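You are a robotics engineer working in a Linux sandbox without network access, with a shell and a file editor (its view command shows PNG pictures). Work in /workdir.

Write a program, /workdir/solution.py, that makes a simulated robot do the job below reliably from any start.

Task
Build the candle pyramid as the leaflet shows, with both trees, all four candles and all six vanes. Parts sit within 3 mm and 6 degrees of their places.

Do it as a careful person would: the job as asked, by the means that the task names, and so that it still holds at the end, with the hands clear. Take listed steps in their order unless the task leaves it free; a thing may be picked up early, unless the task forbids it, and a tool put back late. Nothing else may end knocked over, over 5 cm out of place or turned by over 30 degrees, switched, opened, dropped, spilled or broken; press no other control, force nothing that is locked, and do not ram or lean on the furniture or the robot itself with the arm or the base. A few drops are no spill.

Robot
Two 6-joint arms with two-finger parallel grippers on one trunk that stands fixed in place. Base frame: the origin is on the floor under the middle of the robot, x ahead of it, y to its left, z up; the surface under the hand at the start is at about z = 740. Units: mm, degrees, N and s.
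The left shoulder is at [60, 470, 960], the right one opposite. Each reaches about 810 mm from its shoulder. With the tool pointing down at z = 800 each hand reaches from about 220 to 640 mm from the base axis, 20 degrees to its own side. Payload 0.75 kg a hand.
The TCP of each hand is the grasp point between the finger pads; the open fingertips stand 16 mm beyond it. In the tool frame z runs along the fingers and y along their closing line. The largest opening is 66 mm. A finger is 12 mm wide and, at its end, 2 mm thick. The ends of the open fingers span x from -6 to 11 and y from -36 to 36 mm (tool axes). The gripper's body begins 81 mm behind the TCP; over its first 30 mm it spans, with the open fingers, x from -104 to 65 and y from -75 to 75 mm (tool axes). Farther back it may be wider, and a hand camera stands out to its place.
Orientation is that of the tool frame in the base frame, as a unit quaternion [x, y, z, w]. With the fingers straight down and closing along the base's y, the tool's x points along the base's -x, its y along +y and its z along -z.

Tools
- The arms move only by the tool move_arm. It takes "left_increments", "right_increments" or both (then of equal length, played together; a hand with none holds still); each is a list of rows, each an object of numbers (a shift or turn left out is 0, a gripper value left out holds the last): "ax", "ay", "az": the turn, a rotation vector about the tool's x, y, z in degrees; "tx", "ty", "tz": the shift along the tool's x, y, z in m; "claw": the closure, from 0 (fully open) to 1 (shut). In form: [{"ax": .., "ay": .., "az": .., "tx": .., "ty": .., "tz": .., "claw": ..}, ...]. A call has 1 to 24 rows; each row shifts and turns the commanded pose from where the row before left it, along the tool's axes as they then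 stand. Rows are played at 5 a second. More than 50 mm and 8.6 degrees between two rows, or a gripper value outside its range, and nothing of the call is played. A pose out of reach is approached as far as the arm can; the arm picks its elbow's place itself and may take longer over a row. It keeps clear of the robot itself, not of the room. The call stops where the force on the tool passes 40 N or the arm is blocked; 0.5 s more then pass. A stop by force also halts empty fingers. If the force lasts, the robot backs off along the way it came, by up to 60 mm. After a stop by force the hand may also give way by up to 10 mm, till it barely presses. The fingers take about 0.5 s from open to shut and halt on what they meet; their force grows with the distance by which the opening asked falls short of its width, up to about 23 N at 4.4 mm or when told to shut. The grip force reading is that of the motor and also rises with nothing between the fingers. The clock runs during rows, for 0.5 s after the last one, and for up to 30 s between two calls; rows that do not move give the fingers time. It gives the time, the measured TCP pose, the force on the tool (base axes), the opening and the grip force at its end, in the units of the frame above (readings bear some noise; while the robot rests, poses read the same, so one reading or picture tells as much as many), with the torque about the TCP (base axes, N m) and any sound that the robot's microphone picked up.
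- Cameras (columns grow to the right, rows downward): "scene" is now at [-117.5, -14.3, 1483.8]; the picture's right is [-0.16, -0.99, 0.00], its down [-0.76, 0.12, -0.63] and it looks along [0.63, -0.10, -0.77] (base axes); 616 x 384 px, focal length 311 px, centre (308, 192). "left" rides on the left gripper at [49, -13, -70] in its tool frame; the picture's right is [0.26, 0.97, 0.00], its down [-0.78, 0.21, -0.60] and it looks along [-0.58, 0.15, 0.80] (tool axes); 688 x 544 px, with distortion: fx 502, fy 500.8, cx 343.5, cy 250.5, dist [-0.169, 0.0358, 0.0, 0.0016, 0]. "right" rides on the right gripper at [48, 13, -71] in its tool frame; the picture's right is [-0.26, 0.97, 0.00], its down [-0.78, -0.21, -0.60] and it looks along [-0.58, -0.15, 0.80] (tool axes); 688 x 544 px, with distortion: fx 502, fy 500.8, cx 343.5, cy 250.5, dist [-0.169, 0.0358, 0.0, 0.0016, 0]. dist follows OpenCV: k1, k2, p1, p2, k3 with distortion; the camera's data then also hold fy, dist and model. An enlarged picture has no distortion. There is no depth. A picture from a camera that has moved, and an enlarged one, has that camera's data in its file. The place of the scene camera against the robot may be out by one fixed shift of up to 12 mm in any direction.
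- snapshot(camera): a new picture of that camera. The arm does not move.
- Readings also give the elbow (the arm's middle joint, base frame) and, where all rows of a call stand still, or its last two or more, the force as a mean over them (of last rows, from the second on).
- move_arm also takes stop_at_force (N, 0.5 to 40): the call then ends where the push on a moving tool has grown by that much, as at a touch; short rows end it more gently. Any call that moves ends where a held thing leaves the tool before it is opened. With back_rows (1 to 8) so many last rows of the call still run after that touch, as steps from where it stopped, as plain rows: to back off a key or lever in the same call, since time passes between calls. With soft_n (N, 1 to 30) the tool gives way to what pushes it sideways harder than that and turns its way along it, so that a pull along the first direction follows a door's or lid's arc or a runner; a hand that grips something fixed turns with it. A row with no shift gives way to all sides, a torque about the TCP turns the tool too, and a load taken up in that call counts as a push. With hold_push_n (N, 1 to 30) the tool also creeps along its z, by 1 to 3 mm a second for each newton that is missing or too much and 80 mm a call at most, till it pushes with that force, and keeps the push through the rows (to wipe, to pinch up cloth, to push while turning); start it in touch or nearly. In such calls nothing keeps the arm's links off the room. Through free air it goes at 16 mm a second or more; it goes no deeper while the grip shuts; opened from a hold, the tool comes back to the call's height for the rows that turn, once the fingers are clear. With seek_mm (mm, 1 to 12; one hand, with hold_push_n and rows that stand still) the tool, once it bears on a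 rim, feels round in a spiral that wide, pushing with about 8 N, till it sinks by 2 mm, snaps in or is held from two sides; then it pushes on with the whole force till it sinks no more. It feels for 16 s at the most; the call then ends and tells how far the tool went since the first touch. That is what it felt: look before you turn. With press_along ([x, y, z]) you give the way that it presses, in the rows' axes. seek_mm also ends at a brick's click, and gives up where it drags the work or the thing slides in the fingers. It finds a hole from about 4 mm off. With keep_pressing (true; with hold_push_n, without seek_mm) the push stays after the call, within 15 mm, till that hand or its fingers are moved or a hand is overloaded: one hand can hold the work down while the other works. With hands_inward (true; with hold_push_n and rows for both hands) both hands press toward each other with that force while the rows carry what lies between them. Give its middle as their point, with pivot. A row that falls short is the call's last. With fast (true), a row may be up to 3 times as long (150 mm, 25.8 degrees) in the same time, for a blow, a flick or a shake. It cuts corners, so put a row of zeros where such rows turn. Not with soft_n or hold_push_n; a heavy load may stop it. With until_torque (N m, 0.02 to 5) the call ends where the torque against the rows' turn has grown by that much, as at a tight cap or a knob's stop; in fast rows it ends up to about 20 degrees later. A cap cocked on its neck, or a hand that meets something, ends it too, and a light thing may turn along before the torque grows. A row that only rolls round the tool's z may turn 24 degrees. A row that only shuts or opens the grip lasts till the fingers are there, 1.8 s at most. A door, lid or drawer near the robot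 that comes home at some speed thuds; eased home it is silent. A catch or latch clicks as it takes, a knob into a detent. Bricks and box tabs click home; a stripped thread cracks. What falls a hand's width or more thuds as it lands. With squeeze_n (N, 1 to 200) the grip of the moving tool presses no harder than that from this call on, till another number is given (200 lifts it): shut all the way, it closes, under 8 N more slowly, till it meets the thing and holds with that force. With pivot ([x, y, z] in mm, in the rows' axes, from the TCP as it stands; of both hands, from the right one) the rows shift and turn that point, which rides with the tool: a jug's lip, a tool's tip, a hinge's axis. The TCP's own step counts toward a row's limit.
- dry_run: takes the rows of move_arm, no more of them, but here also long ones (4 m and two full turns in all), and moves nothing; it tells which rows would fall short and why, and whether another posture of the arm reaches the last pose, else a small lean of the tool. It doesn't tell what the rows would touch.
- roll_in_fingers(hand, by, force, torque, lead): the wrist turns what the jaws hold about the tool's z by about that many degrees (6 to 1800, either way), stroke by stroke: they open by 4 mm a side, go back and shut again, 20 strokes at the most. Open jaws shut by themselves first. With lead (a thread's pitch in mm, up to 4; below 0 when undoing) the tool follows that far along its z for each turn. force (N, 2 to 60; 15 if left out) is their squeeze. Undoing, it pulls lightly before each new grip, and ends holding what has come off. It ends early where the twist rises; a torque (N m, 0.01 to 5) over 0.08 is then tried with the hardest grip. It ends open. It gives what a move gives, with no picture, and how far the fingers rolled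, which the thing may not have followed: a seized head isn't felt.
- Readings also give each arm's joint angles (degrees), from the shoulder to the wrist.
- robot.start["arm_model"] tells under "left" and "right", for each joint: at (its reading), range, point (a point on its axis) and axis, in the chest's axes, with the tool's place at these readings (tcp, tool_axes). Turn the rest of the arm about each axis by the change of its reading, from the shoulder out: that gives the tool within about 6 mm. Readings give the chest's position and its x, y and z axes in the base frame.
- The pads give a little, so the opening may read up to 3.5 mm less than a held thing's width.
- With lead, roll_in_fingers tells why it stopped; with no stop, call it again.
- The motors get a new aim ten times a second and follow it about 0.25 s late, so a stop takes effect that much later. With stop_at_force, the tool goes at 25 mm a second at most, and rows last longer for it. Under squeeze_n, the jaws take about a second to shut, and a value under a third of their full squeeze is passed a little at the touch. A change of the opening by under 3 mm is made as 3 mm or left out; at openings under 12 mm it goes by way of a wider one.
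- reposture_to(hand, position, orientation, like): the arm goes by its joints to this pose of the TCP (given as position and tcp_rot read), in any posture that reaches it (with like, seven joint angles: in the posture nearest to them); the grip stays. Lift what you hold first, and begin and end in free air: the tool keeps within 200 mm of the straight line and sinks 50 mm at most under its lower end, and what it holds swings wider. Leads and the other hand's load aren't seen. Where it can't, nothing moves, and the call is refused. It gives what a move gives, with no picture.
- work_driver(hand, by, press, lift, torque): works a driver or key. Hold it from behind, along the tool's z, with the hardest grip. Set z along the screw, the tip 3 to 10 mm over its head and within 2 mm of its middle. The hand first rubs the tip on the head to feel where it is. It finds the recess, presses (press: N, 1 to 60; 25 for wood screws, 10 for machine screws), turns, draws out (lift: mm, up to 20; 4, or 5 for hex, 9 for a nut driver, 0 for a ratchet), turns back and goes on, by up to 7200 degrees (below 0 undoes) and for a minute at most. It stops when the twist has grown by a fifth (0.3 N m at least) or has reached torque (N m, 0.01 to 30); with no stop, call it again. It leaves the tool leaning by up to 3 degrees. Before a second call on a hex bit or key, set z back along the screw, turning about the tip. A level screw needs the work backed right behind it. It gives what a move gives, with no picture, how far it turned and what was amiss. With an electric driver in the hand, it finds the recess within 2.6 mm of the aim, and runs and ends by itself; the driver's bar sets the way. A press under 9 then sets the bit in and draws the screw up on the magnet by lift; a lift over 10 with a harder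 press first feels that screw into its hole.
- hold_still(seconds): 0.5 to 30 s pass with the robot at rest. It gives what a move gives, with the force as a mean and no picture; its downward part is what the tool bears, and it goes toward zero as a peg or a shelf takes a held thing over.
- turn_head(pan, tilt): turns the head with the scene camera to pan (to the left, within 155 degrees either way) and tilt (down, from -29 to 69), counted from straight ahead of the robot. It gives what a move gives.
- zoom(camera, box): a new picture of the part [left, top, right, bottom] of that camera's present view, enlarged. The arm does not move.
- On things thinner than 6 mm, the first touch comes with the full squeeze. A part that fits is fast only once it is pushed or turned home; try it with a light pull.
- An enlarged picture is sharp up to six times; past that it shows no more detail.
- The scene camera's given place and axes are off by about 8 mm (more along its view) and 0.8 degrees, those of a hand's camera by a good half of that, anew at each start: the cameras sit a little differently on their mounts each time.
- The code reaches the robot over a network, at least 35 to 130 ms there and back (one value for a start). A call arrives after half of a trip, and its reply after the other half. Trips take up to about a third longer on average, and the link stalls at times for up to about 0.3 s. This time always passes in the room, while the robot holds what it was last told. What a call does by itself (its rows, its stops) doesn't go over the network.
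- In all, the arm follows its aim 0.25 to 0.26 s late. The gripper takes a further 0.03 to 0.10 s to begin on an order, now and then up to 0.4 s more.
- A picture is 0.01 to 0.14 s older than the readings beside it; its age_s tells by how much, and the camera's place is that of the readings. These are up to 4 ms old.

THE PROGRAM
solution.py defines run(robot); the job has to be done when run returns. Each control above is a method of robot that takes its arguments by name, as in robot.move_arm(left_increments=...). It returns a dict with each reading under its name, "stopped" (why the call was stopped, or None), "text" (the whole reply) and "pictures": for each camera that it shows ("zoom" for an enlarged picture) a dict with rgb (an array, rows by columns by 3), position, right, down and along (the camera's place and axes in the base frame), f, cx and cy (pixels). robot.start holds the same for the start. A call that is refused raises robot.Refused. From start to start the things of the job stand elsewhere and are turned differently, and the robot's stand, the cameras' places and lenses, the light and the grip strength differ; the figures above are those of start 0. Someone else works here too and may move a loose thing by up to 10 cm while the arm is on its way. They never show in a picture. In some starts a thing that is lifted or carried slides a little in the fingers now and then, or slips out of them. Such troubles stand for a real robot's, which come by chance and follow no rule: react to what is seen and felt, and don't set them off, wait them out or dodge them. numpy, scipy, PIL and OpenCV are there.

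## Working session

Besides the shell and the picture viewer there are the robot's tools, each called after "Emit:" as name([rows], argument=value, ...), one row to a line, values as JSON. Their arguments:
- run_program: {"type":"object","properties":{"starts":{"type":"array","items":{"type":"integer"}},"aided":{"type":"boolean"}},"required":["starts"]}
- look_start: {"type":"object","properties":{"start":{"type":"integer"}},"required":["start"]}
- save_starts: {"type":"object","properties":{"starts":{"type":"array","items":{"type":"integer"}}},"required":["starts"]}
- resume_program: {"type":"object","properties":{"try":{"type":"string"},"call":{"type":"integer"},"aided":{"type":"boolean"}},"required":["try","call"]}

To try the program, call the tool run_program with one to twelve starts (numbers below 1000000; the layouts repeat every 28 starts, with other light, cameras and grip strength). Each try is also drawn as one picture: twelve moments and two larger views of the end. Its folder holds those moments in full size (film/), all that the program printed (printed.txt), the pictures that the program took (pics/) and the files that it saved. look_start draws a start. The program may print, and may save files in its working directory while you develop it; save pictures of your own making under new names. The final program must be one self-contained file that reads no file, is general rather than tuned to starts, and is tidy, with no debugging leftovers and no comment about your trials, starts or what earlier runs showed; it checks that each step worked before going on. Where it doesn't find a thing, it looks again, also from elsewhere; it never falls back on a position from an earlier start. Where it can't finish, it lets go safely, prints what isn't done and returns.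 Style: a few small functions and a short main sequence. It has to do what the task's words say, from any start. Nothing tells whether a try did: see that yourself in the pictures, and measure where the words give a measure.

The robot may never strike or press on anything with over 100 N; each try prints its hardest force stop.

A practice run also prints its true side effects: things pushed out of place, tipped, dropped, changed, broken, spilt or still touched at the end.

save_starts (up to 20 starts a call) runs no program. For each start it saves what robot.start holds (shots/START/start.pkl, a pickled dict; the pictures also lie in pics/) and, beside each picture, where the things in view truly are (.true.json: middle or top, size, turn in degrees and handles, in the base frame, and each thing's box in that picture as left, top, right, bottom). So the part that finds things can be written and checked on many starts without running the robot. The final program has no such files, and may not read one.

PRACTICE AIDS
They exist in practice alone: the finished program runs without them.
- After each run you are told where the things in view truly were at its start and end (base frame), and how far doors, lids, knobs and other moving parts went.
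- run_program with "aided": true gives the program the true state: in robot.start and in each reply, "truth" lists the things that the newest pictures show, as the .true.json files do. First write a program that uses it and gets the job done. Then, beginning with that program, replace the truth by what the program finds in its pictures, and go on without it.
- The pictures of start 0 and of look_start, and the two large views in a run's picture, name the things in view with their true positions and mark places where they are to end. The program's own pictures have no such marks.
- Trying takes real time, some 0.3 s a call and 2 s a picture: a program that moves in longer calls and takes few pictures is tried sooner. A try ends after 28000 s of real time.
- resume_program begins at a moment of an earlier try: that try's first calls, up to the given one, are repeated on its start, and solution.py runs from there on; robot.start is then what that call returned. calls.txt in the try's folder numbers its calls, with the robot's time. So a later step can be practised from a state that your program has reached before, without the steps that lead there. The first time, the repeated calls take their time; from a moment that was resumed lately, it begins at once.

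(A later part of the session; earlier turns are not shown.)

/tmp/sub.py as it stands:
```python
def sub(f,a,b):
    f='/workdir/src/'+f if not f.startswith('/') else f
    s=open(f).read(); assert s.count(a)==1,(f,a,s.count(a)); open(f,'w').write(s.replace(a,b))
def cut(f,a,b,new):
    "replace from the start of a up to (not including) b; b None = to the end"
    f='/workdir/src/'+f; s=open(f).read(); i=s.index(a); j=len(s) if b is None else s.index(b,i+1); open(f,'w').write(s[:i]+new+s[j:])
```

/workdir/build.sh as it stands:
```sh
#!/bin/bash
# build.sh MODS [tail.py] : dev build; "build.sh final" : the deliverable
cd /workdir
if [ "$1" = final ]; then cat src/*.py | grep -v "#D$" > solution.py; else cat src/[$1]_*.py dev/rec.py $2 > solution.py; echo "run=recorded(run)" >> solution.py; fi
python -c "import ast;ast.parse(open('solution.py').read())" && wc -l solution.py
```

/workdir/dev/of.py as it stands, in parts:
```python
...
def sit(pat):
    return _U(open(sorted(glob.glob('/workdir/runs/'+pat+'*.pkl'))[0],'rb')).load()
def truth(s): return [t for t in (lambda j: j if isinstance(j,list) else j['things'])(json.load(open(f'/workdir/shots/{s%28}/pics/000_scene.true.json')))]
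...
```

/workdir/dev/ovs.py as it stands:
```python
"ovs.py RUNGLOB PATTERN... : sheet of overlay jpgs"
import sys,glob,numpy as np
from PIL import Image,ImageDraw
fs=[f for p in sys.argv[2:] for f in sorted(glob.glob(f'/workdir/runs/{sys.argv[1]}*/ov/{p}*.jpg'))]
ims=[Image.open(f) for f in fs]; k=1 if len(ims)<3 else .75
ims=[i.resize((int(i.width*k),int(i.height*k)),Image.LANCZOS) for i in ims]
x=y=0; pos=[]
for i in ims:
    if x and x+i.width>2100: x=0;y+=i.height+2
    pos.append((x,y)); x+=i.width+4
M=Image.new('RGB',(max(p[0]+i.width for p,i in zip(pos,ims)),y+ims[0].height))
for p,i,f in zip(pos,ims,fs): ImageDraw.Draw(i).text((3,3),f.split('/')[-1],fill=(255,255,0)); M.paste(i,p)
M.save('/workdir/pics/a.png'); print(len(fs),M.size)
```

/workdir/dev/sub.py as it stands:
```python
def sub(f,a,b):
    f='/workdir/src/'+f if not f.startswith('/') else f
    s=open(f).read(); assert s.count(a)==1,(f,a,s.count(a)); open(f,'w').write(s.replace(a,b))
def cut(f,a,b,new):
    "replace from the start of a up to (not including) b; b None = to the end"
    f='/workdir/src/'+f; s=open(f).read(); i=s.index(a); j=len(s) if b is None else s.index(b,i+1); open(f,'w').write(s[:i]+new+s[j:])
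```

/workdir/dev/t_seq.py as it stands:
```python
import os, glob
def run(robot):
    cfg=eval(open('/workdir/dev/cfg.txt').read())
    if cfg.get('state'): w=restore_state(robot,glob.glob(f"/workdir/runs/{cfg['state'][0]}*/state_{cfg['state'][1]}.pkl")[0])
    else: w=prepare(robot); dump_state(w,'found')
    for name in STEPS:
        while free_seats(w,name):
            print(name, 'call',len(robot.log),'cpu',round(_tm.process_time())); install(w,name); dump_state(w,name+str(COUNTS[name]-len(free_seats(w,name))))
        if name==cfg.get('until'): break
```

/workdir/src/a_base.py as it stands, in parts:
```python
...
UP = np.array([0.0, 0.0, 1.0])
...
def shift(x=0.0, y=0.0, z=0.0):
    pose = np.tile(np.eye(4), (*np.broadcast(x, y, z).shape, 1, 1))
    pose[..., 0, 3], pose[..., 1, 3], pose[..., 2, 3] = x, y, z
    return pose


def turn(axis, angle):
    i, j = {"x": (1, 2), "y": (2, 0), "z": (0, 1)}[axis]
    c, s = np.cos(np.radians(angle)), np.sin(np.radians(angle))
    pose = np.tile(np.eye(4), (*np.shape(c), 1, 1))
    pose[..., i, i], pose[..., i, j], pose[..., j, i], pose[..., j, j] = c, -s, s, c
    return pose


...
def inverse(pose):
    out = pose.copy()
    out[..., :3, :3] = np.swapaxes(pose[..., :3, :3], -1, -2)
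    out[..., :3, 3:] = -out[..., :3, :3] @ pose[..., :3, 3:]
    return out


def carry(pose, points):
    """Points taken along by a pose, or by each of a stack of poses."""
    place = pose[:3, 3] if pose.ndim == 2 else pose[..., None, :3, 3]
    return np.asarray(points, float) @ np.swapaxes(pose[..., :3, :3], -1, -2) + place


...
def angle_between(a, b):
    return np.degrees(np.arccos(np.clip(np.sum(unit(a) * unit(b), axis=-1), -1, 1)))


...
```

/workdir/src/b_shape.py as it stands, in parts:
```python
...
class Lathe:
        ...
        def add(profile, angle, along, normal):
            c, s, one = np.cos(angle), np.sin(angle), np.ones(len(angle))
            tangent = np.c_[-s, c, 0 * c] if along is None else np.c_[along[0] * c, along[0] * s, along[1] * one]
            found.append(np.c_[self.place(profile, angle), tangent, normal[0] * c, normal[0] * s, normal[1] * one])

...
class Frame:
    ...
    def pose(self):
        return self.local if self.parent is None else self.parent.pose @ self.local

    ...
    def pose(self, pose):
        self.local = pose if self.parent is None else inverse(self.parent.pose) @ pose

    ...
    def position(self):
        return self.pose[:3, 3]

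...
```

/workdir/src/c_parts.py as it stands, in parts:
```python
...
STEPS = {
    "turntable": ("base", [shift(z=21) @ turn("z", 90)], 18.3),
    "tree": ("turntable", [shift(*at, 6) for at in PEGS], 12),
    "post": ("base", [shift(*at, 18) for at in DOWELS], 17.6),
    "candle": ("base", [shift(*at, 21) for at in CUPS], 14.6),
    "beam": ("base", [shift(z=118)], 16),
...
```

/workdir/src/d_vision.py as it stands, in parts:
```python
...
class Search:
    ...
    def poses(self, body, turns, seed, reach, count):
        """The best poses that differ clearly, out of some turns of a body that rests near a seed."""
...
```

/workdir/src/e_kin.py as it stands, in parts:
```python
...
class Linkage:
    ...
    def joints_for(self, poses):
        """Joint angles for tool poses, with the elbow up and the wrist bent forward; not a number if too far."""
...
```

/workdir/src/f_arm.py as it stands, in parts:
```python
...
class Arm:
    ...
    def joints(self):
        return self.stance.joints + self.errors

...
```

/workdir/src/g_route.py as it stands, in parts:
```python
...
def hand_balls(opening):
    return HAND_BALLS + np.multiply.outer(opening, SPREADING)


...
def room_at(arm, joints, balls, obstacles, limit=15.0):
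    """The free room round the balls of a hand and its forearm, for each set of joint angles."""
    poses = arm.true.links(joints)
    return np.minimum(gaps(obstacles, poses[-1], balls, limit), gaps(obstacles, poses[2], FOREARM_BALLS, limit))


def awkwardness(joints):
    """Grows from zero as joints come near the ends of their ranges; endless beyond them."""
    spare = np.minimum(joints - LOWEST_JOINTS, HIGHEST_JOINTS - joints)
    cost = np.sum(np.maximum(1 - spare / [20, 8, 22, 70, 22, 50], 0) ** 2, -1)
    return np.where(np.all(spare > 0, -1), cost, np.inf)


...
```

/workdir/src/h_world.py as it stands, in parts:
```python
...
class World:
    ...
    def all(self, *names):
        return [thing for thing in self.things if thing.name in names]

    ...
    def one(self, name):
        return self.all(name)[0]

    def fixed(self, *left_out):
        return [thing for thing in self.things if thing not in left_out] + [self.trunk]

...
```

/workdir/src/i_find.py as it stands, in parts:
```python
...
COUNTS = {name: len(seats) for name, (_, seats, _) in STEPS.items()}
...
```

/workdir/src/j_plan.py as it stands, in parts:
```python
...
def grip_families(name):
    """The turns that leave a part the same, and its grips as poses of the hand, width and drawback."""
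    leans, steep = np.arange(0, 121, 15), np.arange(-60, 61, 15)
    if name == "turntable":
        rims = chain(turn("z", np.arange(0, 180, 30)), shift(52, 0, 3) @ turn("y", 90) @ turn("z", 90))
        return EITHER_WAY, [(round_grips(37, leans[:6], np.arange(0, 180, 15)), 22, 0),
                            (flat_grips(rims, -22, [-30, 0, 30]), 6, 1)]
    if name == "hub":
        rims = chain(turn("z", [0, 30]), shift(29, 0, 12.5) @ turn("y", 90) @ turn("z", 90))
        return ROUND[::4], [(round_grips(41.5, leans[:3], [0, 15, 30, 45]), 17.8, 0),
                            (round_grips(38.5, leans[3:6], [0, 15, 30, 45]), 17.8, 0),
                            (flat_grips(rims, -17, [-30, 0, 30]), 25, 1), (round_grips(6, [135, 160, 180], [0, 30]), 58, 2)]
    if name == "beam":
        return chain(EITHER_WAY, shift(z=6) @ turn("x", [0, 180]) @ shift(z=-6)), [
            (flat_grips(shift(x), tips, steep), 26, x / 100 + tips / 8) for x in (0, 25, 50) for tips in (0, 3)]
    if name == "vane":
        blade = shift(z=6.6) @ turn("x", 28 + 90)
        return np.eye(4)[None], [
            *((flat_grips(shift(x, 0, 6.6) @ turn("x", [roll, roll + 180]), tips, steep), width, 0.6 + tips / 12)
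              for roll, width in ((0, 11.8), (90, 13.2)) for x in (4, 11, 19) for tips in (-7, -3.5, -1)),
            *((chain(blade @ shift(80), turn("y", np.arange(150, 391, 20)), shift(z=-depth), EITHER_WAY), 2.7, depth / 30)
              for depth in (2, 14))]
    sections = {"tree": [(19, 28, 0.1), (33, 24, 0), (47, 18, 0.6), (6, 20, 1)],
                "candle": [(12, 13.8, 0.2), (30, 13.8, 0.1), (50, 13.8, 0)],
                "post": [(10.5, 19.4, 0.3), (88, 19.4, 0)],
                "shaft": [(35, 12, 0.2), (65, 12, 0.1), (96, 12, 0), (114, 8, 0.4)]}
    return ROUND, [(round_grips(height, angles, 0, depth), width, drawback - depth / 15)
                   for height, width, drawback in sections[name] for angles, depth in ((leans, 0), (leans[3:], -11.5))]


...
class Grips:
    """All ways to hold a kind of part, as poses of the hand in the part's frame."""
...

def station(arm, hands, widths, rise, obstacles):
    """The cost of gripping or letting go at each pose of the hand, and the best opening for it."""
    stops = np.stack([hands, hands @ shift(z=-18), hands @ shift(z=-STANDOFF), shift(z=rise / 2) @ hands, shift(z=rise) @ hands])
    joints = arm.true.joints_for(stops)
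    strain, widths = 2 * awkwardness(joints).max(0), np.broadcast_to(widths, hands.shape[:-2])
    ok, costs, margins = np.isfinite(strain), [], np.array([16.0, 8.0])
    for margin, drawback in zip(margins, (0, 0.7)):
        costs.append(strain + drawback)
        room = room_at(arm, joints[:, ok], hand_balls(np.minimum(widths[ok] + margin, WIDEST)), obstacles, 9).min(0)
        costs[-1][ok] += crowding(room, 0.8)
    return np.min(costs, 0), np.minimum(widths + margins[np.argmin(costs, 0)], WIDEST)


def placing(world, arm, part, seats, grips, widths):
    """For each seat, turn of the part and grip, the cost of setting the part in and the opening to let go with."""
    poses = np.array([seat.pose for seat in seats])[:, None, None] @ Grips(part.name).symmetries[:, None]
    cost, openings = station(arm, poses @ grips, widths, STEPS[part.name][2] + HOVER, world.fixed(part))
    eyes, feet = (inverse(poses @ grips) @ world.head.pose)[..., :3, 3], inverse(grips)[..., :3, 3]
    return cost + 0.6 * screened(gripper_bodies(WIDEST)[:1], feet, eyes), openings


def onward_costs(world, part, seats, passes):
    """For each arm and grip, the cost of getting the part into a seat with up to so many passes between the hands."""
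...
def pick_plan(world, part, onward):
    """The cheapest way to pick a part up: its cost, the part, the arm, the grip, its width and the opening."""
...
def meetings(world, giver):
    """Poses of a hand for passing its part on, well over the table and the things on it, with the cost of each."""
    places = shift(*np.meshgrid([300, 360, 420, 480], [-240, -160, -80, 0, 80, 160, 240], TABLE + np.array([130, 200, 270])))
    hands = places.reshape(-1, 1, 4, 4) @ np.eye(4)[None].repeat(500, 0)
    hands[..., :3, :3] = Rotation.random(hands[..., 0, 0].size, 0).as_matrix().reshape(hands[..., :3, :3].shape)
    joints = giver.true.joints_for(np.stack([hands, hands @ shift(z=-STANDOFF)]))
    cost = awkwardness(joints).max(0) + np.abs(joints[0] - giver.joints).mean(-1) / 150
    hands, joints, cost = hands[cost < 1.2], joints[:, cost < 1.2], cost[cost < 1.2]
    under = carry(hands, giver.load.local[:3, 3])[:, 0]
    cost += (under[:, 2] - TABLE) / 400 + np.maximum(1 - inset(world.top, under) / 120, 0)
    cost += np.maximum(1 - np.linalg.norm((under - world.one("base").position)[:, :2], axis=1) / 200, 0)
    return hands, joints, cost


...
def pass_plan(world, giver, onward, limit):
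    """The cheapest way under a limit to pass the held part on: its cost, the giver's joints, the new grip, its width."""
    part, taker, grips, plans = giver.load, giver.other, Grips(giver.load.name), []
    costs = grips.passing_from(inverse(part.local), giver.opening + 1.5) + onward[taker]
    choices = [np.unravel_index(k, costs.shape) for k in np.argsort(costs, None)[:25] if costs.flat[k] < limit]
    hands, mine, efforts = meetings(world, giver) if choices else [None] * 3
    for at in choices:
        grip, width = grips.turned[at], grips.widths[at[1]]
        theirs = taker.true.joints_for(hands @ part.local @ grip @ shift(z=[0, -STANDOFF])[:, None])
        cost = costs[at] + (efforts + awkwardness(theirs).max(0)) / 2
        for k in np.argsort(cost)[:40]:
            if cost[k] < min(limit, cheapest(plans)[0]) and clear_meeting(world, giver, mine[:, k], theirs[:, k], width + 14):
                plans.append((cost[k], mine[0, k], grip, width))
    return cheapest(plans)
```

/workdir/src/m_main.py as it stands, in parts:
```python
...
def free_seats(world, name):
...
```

Emit:
run_program(starts=[0])

```text
start 0: the program ran to its end; ended at 308 s after 141 calls; force stops 0; side effects: py tree1 is still touched; picture: runs/024_start0/film.png
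truly, at the start (base frame, mm): pyramid base middle [495.0, -122.0, 760.0], turned -89.0 degrees; slim candle middle [375.0, -328.0, 783.0], turned -93.0 degrees; slim candle middle [371.0, -394.0, 783.0], turned -93.0 degrees; slim candle middle [368.0, -460.0, 783.0], turned -93.0 degrees; slim candle middle [364.0, -526.0, 783.0], turned -93.0 degrees; turntable middle [520.0, -340.0, 771.0], turned 6.0 degrees; little fir tree middle [303.0, -178.0, 772.0], turned 135.0 degrees; little fir tree middle [293.0, -443.0, 772.0], turned -58.0 degrees; turned post middle [538.0, -462.0, 806.0], turned -93.0 degrees; turned post middle [536.0, -510.0, 806.0], turned -93.0 degrees; cross beam middle [669.0, -483.0, 759.0], turned 57.0 degrees; centre shaft middle [533.0, -558.0, 810.0], turned -93.0 degrees; fan hub middle [443.0, -556.0, 773.0], turned 35.0 degrees; fan vane middle [429.0, 410.0, 752.0], turned 110.0 degrees; fan vane middle [340.0, 248.0, 753.0], turned 1.0 degrees; fan vane middle [403.0, 95.0, 756.0], turned -151.0 degrees
truly, at the end (base frame, mm): pyramid base middle [495.0, -122.0, 760.0], turned -89.0 degrees; slim candle middle [375.0, -328.0, 783.0], turned -93.0 degrees; slim candle middle [371.0, -394.0, 783.0], turned -93.0 degrees; slim candle middle [368.0, -460.0, 783.0], turned -93.0 degrees; slim candle middle [364.0, -526.0, 783.0], turned -93.0 degrees; turntable middle [495.0, -121.0, 784.0], turned 91.0 degrees; little fir tree middle [453.0, -119.0, 821.0], turned -30.0 degrees; little fir tree middle [293.0, -443.0, 772.0], turned -58.0 degrees; turned post middle [538.0, -462.0, 806.0], turned -93.0 degrees; turned post middle [536.0, -510.0, 806.0], turned -93.0 degrees; cross beam middle [669.0, -483.0, 759.0], turned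 57.0 degrees; centre shaft middle [533.0, -558.0, 810.0], turned -93.0 degrees; fan hub middle [443.0, -556.0, 773.0], turned 35.0 degrees; fan vane middle [429.0, 410.0, 752.0], turned 110.0 degrees; fan vane middle [340.0, 248.0, 753.0], turned 1.0 degrees; fan vane middle [403.0, 95.0, 756.0], turned -151.0 degrees
rift [-0.1  0.  -0.3 -0.1 -0.  -0. ]
      feed aim 19.7 miss [  0.7   0.5 -18.2   0.    0.   -0. ] F [-7.3 -4.9  2.2]
      feed aim 17.2 miss [  0.   -0.1 -16.    0.1  -0.   -0. ] F [6.7 3.9 2.8]
      feed aim 14.7 miss [ -0.    0.1 -15.9   0.1  -0.   -0.1] F [7.  6.7 0.8]
      feed aim 10.7 miss [  0.4   0.4 -10.6   0.    0.   -0.1] F [2.6 2.5 4.3]
      feed aim 6.7 miss [ 0.1 -0.3 -8.1 -0.1  0.1 -0.1] F [-4.5 -4.   3.9]
      feed aim 2.7 miss [-0.1 -0.3 -5.2 -0.1  0.1 -0. ] F [-4.9 -3.4  6.1]
      feed aim 0.0 miss [ 0.1 -0.3 -2.2 -0.1  0.1 -0. ] F [-5.2 -4.3  5.2]
   attempt 0 short 0.7
   after release share 0.98 off seat [-0.3  0.2  0.5 -0.3 -0.7  0.2]
STATE turntable1 call 118
tree call 119 cpu 47
   identify tree share 0.96 merit 501/185 at [ 303.6 -175.5  771.4] tilt 0
  pick tree cost 1.5 right at [ 0.  0. 33.] lean 60 width 24.0 open 40.0
   standoff share 0.55 moved [ 0.  -0.   0.  -0.  -0.1  0. ]
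      feed aim 5.1 miss [-2.1  2.9 -2.3 -0.1 -0.2 -0.1] F [-3.6 -3.1  4.1]
      feed aim 2.6 miss [-1.7  1.6 -1.2 -0.1  0.1  0.1] F [3.9 1.8 3. ]
      feed aim 0.1 miss [-0.1 -0.8 -1.1 -0.2  0.  -0. ] F [ 0.8 -1.1  3.9]
      feed aim 0.0 miss [ 0.1 -0.7 -1.  -0.1  0.  -0. ] F [1.2 2.5 3. ]
   grasp miss [ 0.3 -0.2 -0.5 -0.1 -0.  -0.1] opening 25.6 width 24.0
   in hand share 0.72 moved [ 0.3  0.1  0.   0.   0.4 -0.1] opening 25.6
  place cost 0.7 right open 43.1
   in hand share 0.09 moved [ -2.9  -0.2  14.7   0.3 -34.7  -0.2] opening 20.2
Traceback (most recent call last):
  File "solution.py", line 1947, in run
    try: fn(r)
         ~~^^^
  File "solution.py", line 1990, in run
    print(name, 'call',len(robot.log),'cpu',round(_tm.process_time())); install(w,name); dump_state(w,name+str(COUNTS[name]-len(free_seats(w,name))))
                                                                        ~~~~~~~^^^^^^^^
  File "solution.py", line 1919, in install
    place(world, arm, *direct[1:])
    ~~~~~^^^^^^^^^^^^^^^^^^^^^^^^^
  File "solution.py", line 1869, in place
    insert(world, arm, seat)
    ~~~~~~^^^^^^^^^^^^^^^^^^
  File "solution.py", line 1853, in insert
    aim(world, arm, seat)
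    ~~~^^^^^^^^^^^^^^^^^^
  File "solution.py", line 1747, in aim
    check_grip(world, arm, pictures, looseness)
    ~~~~~~~~~~^^^^^^^^^^^^^^^^^^^^^^^^^^^^^^^^^
  File "solution.py", line 1719, in check_grip
    raise Trouble(f"the {part.name} is not in the hand as it should be")
sol.Trouble: the tree is not in the hand as it should be
calls 142 cpu 69
```

```bash
cd /workdir/dev; ls ../runs/024_start0/ov | tr '\n' ' '; python ovs.py 024 '*tree'
```

```text
0085_locate_turntable.jpg 0085_locate_turntable.pkl 0088_standoff_turntable.jpg 0088_standoff_turntable.pkl 0100_grip_turntable.jpg 0100_grip_turntable.pkl 0103_aim_turntable.jpg 0103_aim_turntable.pkl 0103_grip_turntable.jpg 0103_grip_turntable.pkl 0118_seated_turntable.jpg 0118_seated_turntable.pkl 0122_locate_tree.jpg 0122_locate_tree.pkl 0126_standoff_tree.jpg 0126_standoff_tree.pkl 0137_grip_tree.jpg 0137_grip_tree.pkl 0141_grip_tree.jpg 0141_grip_tree.pkl 4 (2044, 722)
```

View /workdir/pics/a.png

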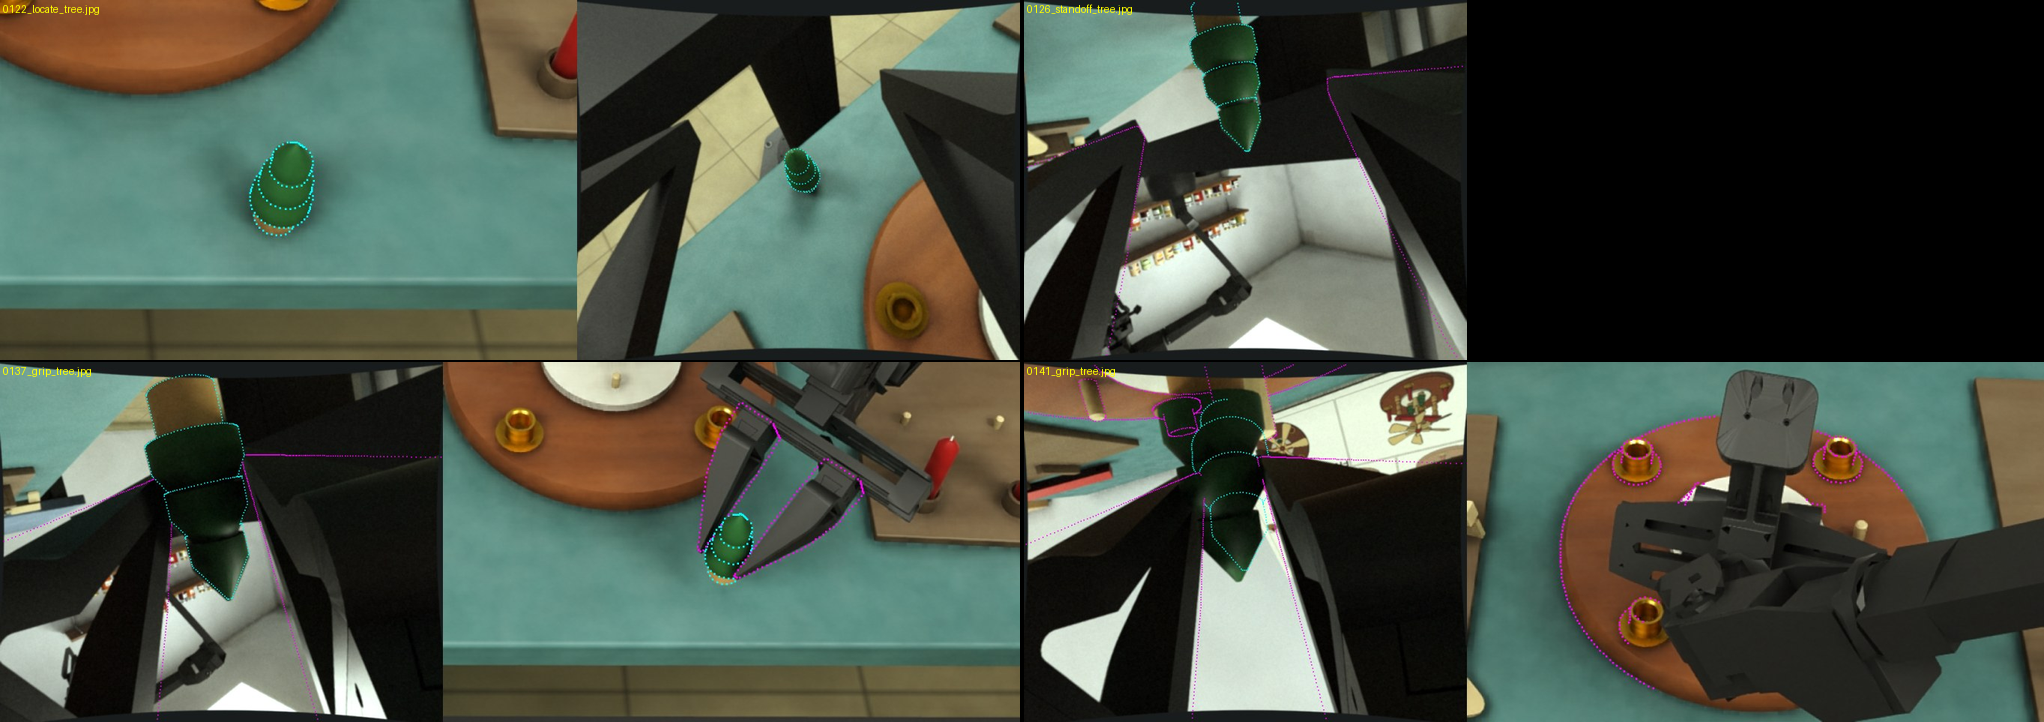

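```bash
cd /workdir/dev; python - <<'E'
from sub import *
sub('j_plan.py','''"tree": [(19, 28, 0.1), (33, 24, 0), (47, 18, 0.6), (6, 20, 1)]''','''"tree": [(18, 28, 0), (47, 18, 1.5), (6, 20, 1)]''')
sub('j_plan.py','''width, drawback - depth / 15)
                   for height, width, drawback in sections[name] for angles, depth in ((leans, 0), (leans[3:], -11.5))]''','''width, drawback + (depth / 12) ** 2)
                   for height, width, drawback in sections[name]
                   for angles, depth in ((leans, 0), (leans[:5], -6), (leans[3:], -11.5))]''')
sub('j_plan.py','''    strain, widths = 2 * awkwardness(joints).max(0), np.broadcast_to(widths, hands.shape[:-2])
''','''    glare = np.maximum(hands[..., 2, :3] @ arm.mount[:3, 2] + 0.5, 0)
    strain, widths = 2 * awkwardness(joints).max(0) + 3 * glare, np.broadcast_to(widths, hands.shape[:-2])
''')
sub('j_plan.py','''    cost = awkwardness(joints).max(0) + np.abs(joints[0] - giver.joints).mean(-1) / 150
''','''    cost = awkwardness(joints).max(0) + np.abs(joints[0] - giver.joints).mean(-1) / 150 + glare(giver, hands)
''')
sub('j_plan.py','''    glare = np.maximum(hands[..., 2, :3] @ arm.mount[:3, 2] + 0.5, 0)
    strain, widths = 2 * awkwardness(joints).max(0) + 3 * glare,''','''    strain, widths = 2 * awkwardness(joints).max(0) + 3 * glare(arm, hands),''')
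sub('j_plan.py','''def station(''','''def glare(arm, hands):
    """The cost of a hand's camera looking up into the light."""
    return np.maximum(hands[..., 2, :3] @ arm.mount[:3, 2] + 0.5, 0)


def station(''')
sub('j_plan.py','''        cost = costs[at] + (efforts + awkwardness(theirs).max(0)) / 2''','''        cost = costs[at] + (efforts + awkwardness(theirs).max(0) + glare(taker, hands @ part.local @ grip)) / 2''')
E
cd ..; echo "dict(until='hub',state=('024','turntable1'))" > dev/cfg.txt; ./build.sh a-m dev/t_seq.py
```

```text
1998 solution.py
```

Emit:
resume_program(try="024_start0", call=118)

```text
start 0: the program ran to its end; ended at 870 s after 340 calls; force stops 0; side effects: none; picture: runs/025_start0/film.png
truly, at the start (base frame, mm): pyramid base middle [495.0, -122.0, 760.0], turned -89.0 degrees; slim candle middle [375.0, -328.0, 783.0], turned -93.0 degrees; slim candle middle [371.0, -394.0, 783.0], turned -93.0 degrees; slim candle middle [368.0, -460.0, 783.0], turned -93.0 degrees; slim candle middle [364.0, -526.0, 783.0], turned -93.0 degrees; turntable middle [520.0, -340.0, 771.0], turned 6.0 degrees; little fir tree middle [303.0, -178.0, 772.0], turned 135.0 degrees; little fir tree middle [293.0, -443.0, 772.0], turned -58.0 degrees; turned post middle [538.0, -462.0, 806.0], turned -93.0 degrees; turned post middle [536.0, -510.0, 806.0], turned -93.0 degrees; cross beam middle [669.0, -483.0, 759.0], turned 57.0 degrees; centre shaft middle [533.0, -558.0, 810.0], turned -93.0 degrees; fan hub middle [443.0, -556.0, 773.0], turned 35.0 degrees; fan vane middle [429.0, 410.0, 752.0], turned 110.0 degrees; fan vane middle [340.0, 248.0, 753.0], turned 1.0 degrees; fan vane middle [403.0, 95.0, 756.0], turned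 -151.0 degrees
truly, at the end (base frame, mm): pyramid base middle [495.0, -121.0, 760.0], turned -89.0 degrees; slim candle middle [424.0, -52.0, 796.0], turned 121.0 degrees; slim candle middle [426.0, -193.0, 796.0], turned 122.0 degrees; slim candle middle [567.0, -191.0, 796.0], turned 92.0 degrees; slim candle middle [565.0, -50.0, 796.0], turned -61.0 degrees; turntable middle [496.0, -121.0, 784.0], turned 90.0 degrees; little fir tree middle [462.0, -122.0, 800.0], turned 77.0 degrees; little fir tree middle [530.0, -121.0, 800.0], turned -147.0 degrees; turned post middle [494.0, -47.0, 816.0], turned 91.0 degrees; turned post middle [496.0, -196.0, 816.0], turned 91.0 degrees; cross beam middle [669.0, -484.0, 758.0], turned 57.0 degrees; centre shaft middle [532.0, -558.0, 810.0], turned -93.0 degrees; fan hub middle [442.0, -556.0, 773.0], turned 35.0 degrees; fan vane middle [429.0, 410.0, 752.0], turned 110.0 degrees; fan vane middle [340.0, 248.0, 753.0], turned 1.0 degrees; fan vane middle [403.0, 95.0, 756.0], turned -151.0 degrees
0.1  -0.1] F [-15.4 -11.1   2. ]
      feed aim 11.6 miss [ -1.1  -2.2 -14.5  -0.7   0.3   0.3] F [11.6  7.   6.3]
      feed aim 9.1 miss [ -0.7  -2.  -14.5  -0.7   0.2   0.2] F [-18.  -12.9   5.1]
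   attempt 2 short 13.0
   in hand share 0.82 moved [-0.4 -0.2  0.  -0.3  2.3  0.3] opening 12.8
   aim share 0.83 carrier 0.78 in hand [-0.4 -0.1  0.1 -0.2  2.5  0.2] seat [ 0.   0.2  0.   0.  -0.   0. ] drift [-0.1  0.3  0.2 -0.  -0.   0. ]
      feed aim 15.7 miss [ -0.5  -0.1 -16.   -0.    0.1  -0. ] F [-12.7  -7.4   2.7]
      feed aim 13.2 miss [ -1.6  -0.8 -15.5  -0.2   0.4  -0.1] F [2.  0.1 3.5]
      feed aim 10.7 miss [ -1.5  -0.6 -15.1  -0.2   0.3  -0. ] F [2.6 1.2 7.5]
   attempt 3 short 13.6
   in hand share 0.85 moved [ 0.3  0.4  0.   0.8 -1.1 -0.6] opening 12.8
   aim share 0.85 carrier 0.76 in hand [ 0.2  0.2 -0.   0.7 -1.1 -0.5] seat [ 0.1 -0.   0.   0.  -0.   0. ] drift [-0.3  0.4  0.1  0.  -0.   0. ]
      feed aim 17.0 miss [  0.4  -0.9 -17.   -0.2  -0.   -0.1] F [-1.4 -2.   3.3]
      feed aim 14.5 miss [  1.   -0.4 -14.6  -0.   -0.2  -0.1] F [-12.4  -7.9   3.9]
      feed aim 12.0 miss [ -0.7  -1.7 -14.   -0.6   0.2   0.1] F [0.8 0.2 4.4]
      feed aim 8.0 miss [ -0.5  -1.2 -10.5  -0.2   0.2   0.1] F [-7.  -5.3  4.3]
      feed aim 4.0 miss [-0.1 -1.1 -5.5 -0.1  0.2 -0.1] F [0.9 1.4 4.6]
      feed aim 0.0 miss [ 0.2 -1.  -2.8 -0.1  0.  -0.1] F [-14.9  -8.3   4.2]
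   attempt 4 short 1.3
   after release share 0.96 off seat [-0.2  0.   0.8  0.1  0.  -0. ]
STATE candle4 call 452
beam call 335 cpu 225
   identify beam share 1.00 merit 879/567 at [ 669.5 -482.2  759.1] tilt 33
  pick beam cost inf left at [ 0.  0. 10.] lean 69 width 26.0 open 42.0
Traceback (most recent call last):
  File "solution.py", line 1953, in run
    try: fn(r)
         ~~^^^
  File "solution.py", line 1996, in run
    print(name, 'call',len(robot.log),'cpu',round(_tm.process_time())); install(w,name); dump_state(w,name+str(COUNTS[name]-len(free_seats(w,name))))
                                                                        ~~~~~~~^^^^^^^^
  File "solution.py", line 1911, in install
    arm = next((arm for arm in world.arms if arm.load is not None), None) or fetch(world, name, seats)
                                                                             ~~~~~^^^^^^^^^^^^^^^^^^^^
  File "solution.py", line 1903, in fetch
    raise Trouble(f"no hand can take the {name} where it lies")
sol.Trouble: no hand can take the beam where it lies
calls 341 cpu 228
```

```bash
cd /workdir/dev; grep -v "feed aim" ../runs/025_start0/printed.txt | grep -E "^[a-z]|pick|attempt|aim|after" | cut -c1-170 | head -75; python ovs.py 025 '*locate_beam' '04[23]*aim_candle'
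```

```text
tree call 1 cpu 1
  pick tree cost 0.3 right at [-0. -0. 24.] lean 0 width 28.0 open 44.0
   aim share 0.90 carrier 0.99 in hand [ 0.4 -0.  -0.6  0.  -0.6 -0. ] seat [-0.1 -0.1 -0.1 -0.1 -0.2 -0.1] drift [-0.1 -0.  -0.2  0.  -0.   0. ]
   attempt 0 short 0.3
   after release share 0.97 off seat [ 0.3  0.3  0.5 -0.   0.8 -0.1]
tree call 35 cpu 23
  pick tree cost 0.5 right at [ 0. -2. 24.] lean 15 width 28.0 open 44.0
   aim share 0.90 carrier 0.98 in hand [ 0.4 -0.1 -0.7 -0.   0.2  0. ] seat [-0.1 -0.3  0.1 -0.  -0.1 -0.4] drift [-0.1 -0.  -0.2 -0.  -0.  -0. ]
   attempt 0 short -0.2
   after release share 0.99 off seat [ 0.2 -0.6  0.2  0.   0.6 -2.4]
post call 71 cpu 38
  pick post cost 0.0 right at [ 0.  0. 88.] lean 15 width 19.4 open 35.4
   aim share 0.83 carrier 0.88 in hand [-0.1 -0.   0.  -0.1  0.3  0. ] seat [ 0.2 -0.1 -0.  -0.   0.1  0.1] drift [-0.1 -0.  -0.2  0.  -0.  -0. ]
   attempt 0 short -0.8
   after release share 0.92 off seat [-0.2 -0.2 -0.6  0.   0.   0. ]
post call 103 cpu 59
  pick post cost 0.0 right at [ 0.  0. 88.] lean 15 width 19.4 open 35.4
   aim share 0.83 carrier 0.84 in hand [ 0.3  0.1 -0.2 -0.  -0.   0. ] seat [ 0.2  0.  -0.   0.   0.1 -0. ] drift [-0.2 -0.1 -0.1  0.  -0.  -0. ]
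   attempt 0 short 15.1
   aim share 0.84 carrier 0.83 in hand [ 0.1  0.1 -0.2  0.8 -1.  -0.2] seat [ 0.1  0.  -0.   0.   0.1  0.1] drift [-0.2 -0.1  0.   0.1 -0.  -0. ]
   attempt 1 short -0.7
   after release share 0.96 off seat [-0.3  0.2 -0.7 -0.   0.   0. ]
candle call 148 cpu 70
  pick candle cost 0.0 right at [ 0.  0. 50.] lean 15 width 13.8 open 29.8
   aim share 0.80 carrier 0.89 in hand [-0.2 -0.   0.2 -0.1  0.4  0. ] seat [ 0.3  0.2  0.4  0.1  0.2 -0.1] drift [-0.2 -0.  -0.1 -0.   0.  -0. ]
   attempt 0 short 0.5
   after release share 0.92 off seat [ 0.1  0.3  1.4 -0.  -0.  -0. ]
candle call 181 cpu 135
  pick candle cost 0.0 right at [ 0.  0. 50.] lean 15 width 13.8 open 29.8
   aim share 0.84 carrier 0.87 in hand [ 0.   0.  -0.   0.1  0.4 -0. ] seat [ 0.3 -0.1  0.3 -0.1  0.2  0.1] drift [-0.2  0.  -0.2  0.  -0.  -0. ]
   attempt 0 short -0.1
   after release share 0.95 off seat [ 0.3  0.   0.5 -0.3 -0.3  0. ]
candle call 216 cpu 172
  pick candle cost 0.0 right at [ 0.  0. 50.] lean 15 width 13.8 open 29.8
   aim share 0.83 carrier 0.85 in hand [ 0.2  0.  -0.2  0.   0.1  0. ] seat [ 0.2  0.1 -0.3  0.2  0.   0.2] drift [ 0.   0.2 -0.  -0.   0.   0. ]
   attempt 0 short 1.3
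   after release share 0.92 off seat [-0.2  0.3  1.4 -0.2 -0.1 -0. ]
candle call 249 cpu 195
  pick candle cost 0.7 right at [ 0.  0. 50.] lean 30 width 13.8 open 29.8
   aim share 0.84 carrier 0.84 in hand [ 0.3  0.  -0.1 -0.1 -0.1  0.1] seat [ 0.1  0.2 -0.2 -0.1  0.1 -0.1] drift [ 0.1 -0.1  0.1 -0.   0.  -0. ]
   attempt 0 short 13.4
   aim share 0.88 carrier 0.80 in hand [-0.2  0.1 -0.2 -0.2  1.7  0. ] seat [-0.6  0.2  0.3  0.2 -0.   0.2] drift [-0.1  0.4  0.1 -0.   0.  -0. ]
   attempt 1 short 13.6
   aim share 0.86 carrier 0.81 in hand [-0.1 -0.1  0.2 -0.1  0.1  0.1] seat [ 0.1  0.   0.1  0.1 -0.  -0. ] drift [-0.3  0.2  0.2 -0.  -0.   0. ]
   attempt 2 short 13.0
   aim share 0.83 carrier 0.78 in hand [-0.4 -0.1  0.1 -0.2  2.5  0.2] seat [ 0.   0.2  0.   0.  -0.   0. ] drift [-0.1  0.3  0.2 -0.  -0.   0. ]
   attempt 3 short 13.6
   aim share 0.85 carrier 0.76 in hand [ 0.2  0.2 -0.   0.7 -1.1 -0.5] seat [ 0.1 -0.   0.   0.  -0.   0. ] drift [-0.3  0.4  0.1  0.  -0.   0. ]
   attempt 4 short 1.3
   after release share 0.96 off seat [-0.2  0.   0.8  0.1  0.  -0. ]
beam call 335 cpu 225
  pick beam cost inf left at [ 0.  0. 10.] lean 69 width 26.0 open 42.0
sol.Trouble: no hand can take the beam where it lies
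calls 341 cpu 228
3 (1464, 1084)
```

View /workdir/pics/a.png

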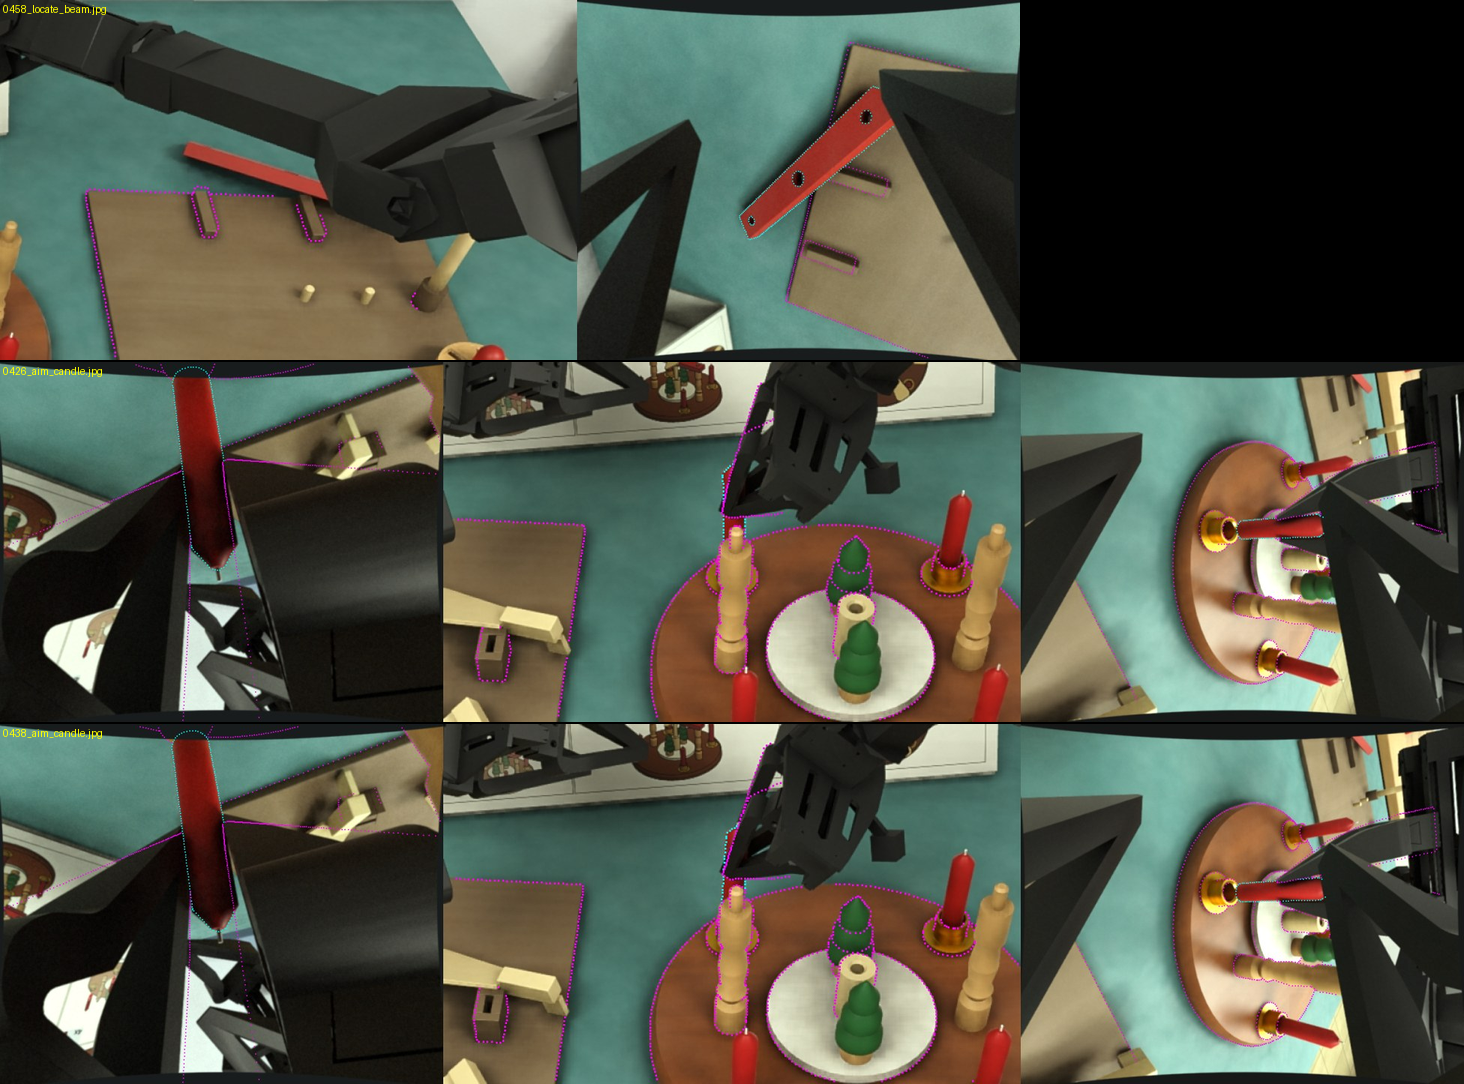

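```bash
cd /workdir/dev; awk '/aim share/{p=1} p&&/feed aim|attempt/{print} /attempt/{p=0}' ../runs/025_start0/printed.txt | sed 's/      feed aim//; s/  */ /g' | awk '/attempt/{print l, $0; l=""; n=0; next} {n++; if(n<=4){gsub(/\[ /,"["); l=l" | "$1" "$3" "$4" "$5}}'; cat > b5.py <<'E'
from of import *
w,pics,b=sit('025*/ov/0458'); g=Grips('beam'); print(b.pose.round(2), len(g.poses))
seats=free_seats(w,'beam'); on=onward_costs(w,b,seats,0); print({a.side:np.isfinite(c).sum() for a,c in on.items()})
a=w.arms[1]; H=(b.pose@g.turned).reshape(-1,4,4); W=np.tile(g.widths,4)
stops=np.stack([H,H@shift(z=-18),H@shift(z=-50),shift(z=17)@H,shift(z=35)@H]); J=a.true.joints_for(stops); aw=awkwardness(J).max(0); ok=np.isfinite(aw); print(ok.sum())
room=room_at(a,J[:,ok],hand_balls(W[ok]+8),w.fixed(b),9)
for k in np.argsort(-room.min(0))[:8]: print(room[:,k].round(1),aw[ok][k].round(2),angle_between(H[ok][k][:3,2],-UP).round(),H[ok][k][:3,3].round(),on[a][np.flatnonzero(ok)[k]%len(g.poses)])
E
python b5.py
```

```text
 | 13.3 [0.1 0.4 -12.5 | 10.8 [0.3 0.2 -12.1 | 8.3 [-0.1 1.3 -9.6 | 4.3 [-0.6 0.3 -5.2  attempt 0 short 0.3
 | 13.2 [0.2 0.5 -13.6 | 10.7 [-0.8 -0.4 -11.8 | 8.2 [-0.4 -0.3 -9.9 | 4.2 [-0.5 -0.8 -6.4  attempt 0 short -0.2
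 | 18.3 [1. 0.6 -16.5 | 15.8 [0.4 -0.6 -16. | 13.3 [0.7 -0.4 -12.6 | 9.3 [0. -0.1 -8.4  attempt 0 short -0.8
 | 19.8 [0.3 0.1 -19.9 | 17.3 [-0.6 -1.5 -17.5 | 14.8 [-1. -2. -17. | 10.8 [-2. -2.5 -16.6  attempt 0 short 15.1
 | 19.5 [0.2 1.1 -19. | 17.0 [0.1 0.5 -17.1 | 14.5 [-1.2 -0.8 -16.3 | 10.5 [-0.6 -0.3 -11.1  attempt 1 short -0.7
 | 16.9 [1.4 0.7 -15.2 | 14.4 [0.2 -0.3 -14.2 | 11.9 [0.1 -0.5 -14. | 7.9 [0. -0.2 -8.6  attempt 0 short 0.5
 | 16.6 [-0. -0.1 -17.8 | 14.1 [-0.6 0.1 -16. | 11.6 [-0.3 -0.3 -14.3 | 7.6 [0.3 -1. -10.7  attempt 0 short -0.1
 | 15.9 [0.6 -0.6 -17.2 | 13.4 [-0.5 0.2 -15.9 | 10.9 [0.4 -0.1 -12.5 | 6.9 [0.2 -0.1 -9.2  attempt 0 short 1.3
 | 17.9 [0.3 -0.1 -16.5 | 15.4 [0.8 -0.4 -15.9 | 12.9 [-0.9 -1. -15.2 | 8.9 [-1.1 -1.9 -14.9  attempt 0 short 13.4
 | 13.7 [-1.5 -0.6 -15.4 | 11.2 [-1.5 -0.6 -15.2  attempt 1 short 13.6
 | 14.1 [-0.3 -0.1 -15.2 | 11.6 [-1.1 -2.2 -14.5 | 9.1 [-0.7 -2. -14.5  attempt 2 short 13.0
 | 15.7 [-0.5 -0.1 -16. | 13.2 [-1.6 -0.8 -15.5 | 10.7 [-1.5 -0.6 -15.1  attempt 3 short 13.6
 | 17.0 [0.4 -0.9 -17. | 14.5 [1. -0.4 -14.6 | 12.0 [-0.7 -1.7 -14. | 8.0 [-0.5 -1.2 -10.5  attempt 4 short 1.3
[[   0.54   -0.69    0.48  666.65]
 [   0.84    0.48   -0.24 -480.73]
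 [  -0.07    0.54    0.84  754.03]
 [   0.      0.      0.      1.  ]] 94
{'left': np.int64(12), 'right': np.int64(94)}
0
```

```bash
cd /workdir/dev; cat > b6.py <<'E'
from of import *
print([t for t in truth(0) if t['name']=='cross beam'])
for n in ('cross beam','turntable','fan hub','little fir tree'):
  print(n,end=': ')
  for s in range(28):
    for t in truth(s):
        if t['name']==n:
            m=t.get('middle'); d=min(np.hypot(m[0]-60,m[1]-y) for y in (470,-470))
            if d>540 or abs(t.get('tilt',0))>3: print(f"{s}:d{d:.0f},t{t.get('tilt',0):.0f}",end=' ')
  print()
E
python b6.py
```

```text
[{'name': 'cross beam', 'centre': [669.0, -483.0, 759.0], 'size': [180.0, 26.0, 12.0], 'yaw': 57.0, 'tilt': 37, 'foot_top_z': [740.0, 777.0], 'box': [378, 126, 431, 140]}]
cross beam: Traceback (most recent call last):
  File "/workdir/dev/b6.py", line 8, in <module>
    m=t.get('middle'); d=min(np.hypot(m[0]-60,m[1]-y) for y in (470,-470))
                         ~~~^^^^^^^^^^^^^^^^^^^^^^^^^^^^^^^^^^^^^^^^^^^^^^
  File "/workdir/dev/b6.py", line 8, in <genexpr>
    m=t.get('middle'); d=min(np.hypot(m[0]-60,m[1]-y) for y in (470,-470))
                                      ~^^^
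TypeError: 'NoneType' object is not subscriptable
```

```bash
cd /workdir/dev; sed -i "s/t.get('middle')/t['centre']/" b6.py; python b6.py | tail -4; python - <<'E'
from of import *
w,pics,b=sit('025*/ov/0458'); print(carry(b.pose,b.solids[0].corners).round(1)); print(carry(inverse(w.one('rack').pose)@b.pose,b.solids[0].corners).round(1))
E
```

```text
cross beam: 0:d609,t37 1:d651,t0 2:d323,t4 3:d579,t6 4:d533,t6 6:d345,t21 7:d563,t6 8:d536,t19 10:d587,t0 11:d555,t31 12:d612,t4 13:d719,t0 14:d450,t6 15:d578,t4 16:d581,t5 17:d669,t6 18:d706,t6 19:d635,t7 20:d591,t4 21:d542,t0 22:d668,t9 23:d671,t0 26:d692,t0 27:d647,t0 
turntable: 8:d712,t0 10:d723,t0 15:d577,t0 16:d566,t0 17:d565,t0 18:d552,t0 22:d624,t0 23:d569,t0 
fan hub: 2:d450,t12 6:d571,t0 9:d669,t0 22:d541,t0 23:d399,t11 24:d350,t10 26:d524,t10 
little fir tree: 3:d554,t97 5:d638,t0 6:d554,t0 10:d569,t0 10:d383,t75 11:d616,t0 12:d661,t0 13:d559,t0 13:d600,t0 14:d668,t0 17:d691,t0 20:d707,t0 21:d644,t97 22:d644,t0 23:d747,t0 24:d569,t0 25:d665,t0 
[[ 627.2 -562.6  753.2]
 [ 632.9 -565.5  763.3]
 [ 609.4 -550.2  766.9]
 [ 615.2 -553.1  777. ]
 [ 723.8 -411.3  741.1]
 [ 729.6 -414.2  751.2]
 [ 706.1 -398.9  754.8]
 [ 711.9 -401.7  764.9]]
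[[123.6 264.2  13.2]
 [126.2 270.1  23.3]
 [112.2 245.8  26.9]
 [114.7 251.7  37. ]
 [-32.8 352.4   1.1]
 [-30.3 358.4  11.2]
 [-44.2 334.1  14.8]
 [-41.7 340.   24.9]]
```

```bash
cd /workdir/dev; cat > pl1.py <<'E'
from of import *
NAMES={'cross beam':'beam','turntable':'turntable','fan hub':'hub','little fir tree':'tree','slim candle':'candle','turned post':'post','centre shaft':'shaft'}
def make(s):
    w,_,_=sit('025*/ov/0458'); w.things=[]; T=truth(s)
    for a in w.arms: a.true.shoulder=a.nominal.shoulder
    t=[t for t in T if t['name']=='pyramid base'][0]; w.add('base',shift(*t['centre'][:2],740)@turn('z',t['yaw']))
    C=[t for t in T if t['name']=='slim candle']; yaw=C[0]['yaw']; sh=[t for t in T if t['name']=='centre shaft']
    if len(C)==4: w.add('rack',shift(*np.mean([c['centre'][:2] for c in C],0),740)@turn('z',yaw))
    for t in T:
        if t['name'] in NAMES:
            b=w.add(NAMES[t['name']],np.eye(4)); R=turn('z',t['yaw'])
            if b.name=='tree' and t.get('tilt',0)>40: R=R@turn('y',t['tilt'])
            b.pose=shift(*t['centre'])@R@shift(*-b.middle)
            if b.name!='tree' and t.get('tilt',0)<3: b.pose=shift(z=t['foot_top_z'][0]-b.position[2])@b.pose
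    return w
def seat_all(w,name):
    for p,s in zip(w.all(name),free_seats(w,name)): p.parent,p.local,p.seat=s.parent,s.local,s
if __name__=='__main__':
  for s in range(int(sys.argv[1]),28,2):
    w=make(s); out=[]
    for name in list(STEPS)[:7]:
        r=[]
        for p in w.all(name):
          for seats in ([free_seats(w,name)] if name!='candle' else [[x] for x in free_seats(w,name)][len(r):len(r)+1]):
            any_={a:0 for a in w.arms}; c0=pick_plan(w,p,any_)[0]; c=pick_plan(w,p,onward_costs(w,p,seats,0))[0]
            if c>3 and c0<np.inf: c=pick_plan(w,p,onward_costs(w,p,seats,1))[0]
            r.append((c0,c))
        bad=[f'{a:.1f}/{b:.1f}' for a,b in r if b>2.5]
        if bad: out.append(name+' '+' '.join(bad))
        if len(w.all(name))<COUNTS[name]: out.append(name+'?'); w.add(name,shift(0,0,0))
        seat_all(w,name)
    p=w.add('vane',shift(0,0,0)); g=Grips('vane'); top=np.abs(g.widths-11.8)<.1
    c=np.min([placing(w,a,p,free_seats(w,'vane'),g.poses[top],g.widths[top])[0].min((1,2)) for a in w.arms],0)
    print(s,'; '.join(out),'| slots',c.round(1),flush=True)
E
export OMP_NUM_THREADS=1; python pl1.py 0 > /tmp/o0 2>&1 & python pl1.py 1 > /tmp/o1 2>&1; wait; sort -n /tmp/o0 /tmp/o1
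```

```text
Still running in the background as job /tmp/bash_jobs.1000/0e3c0becaf0f (pid 4726).
```

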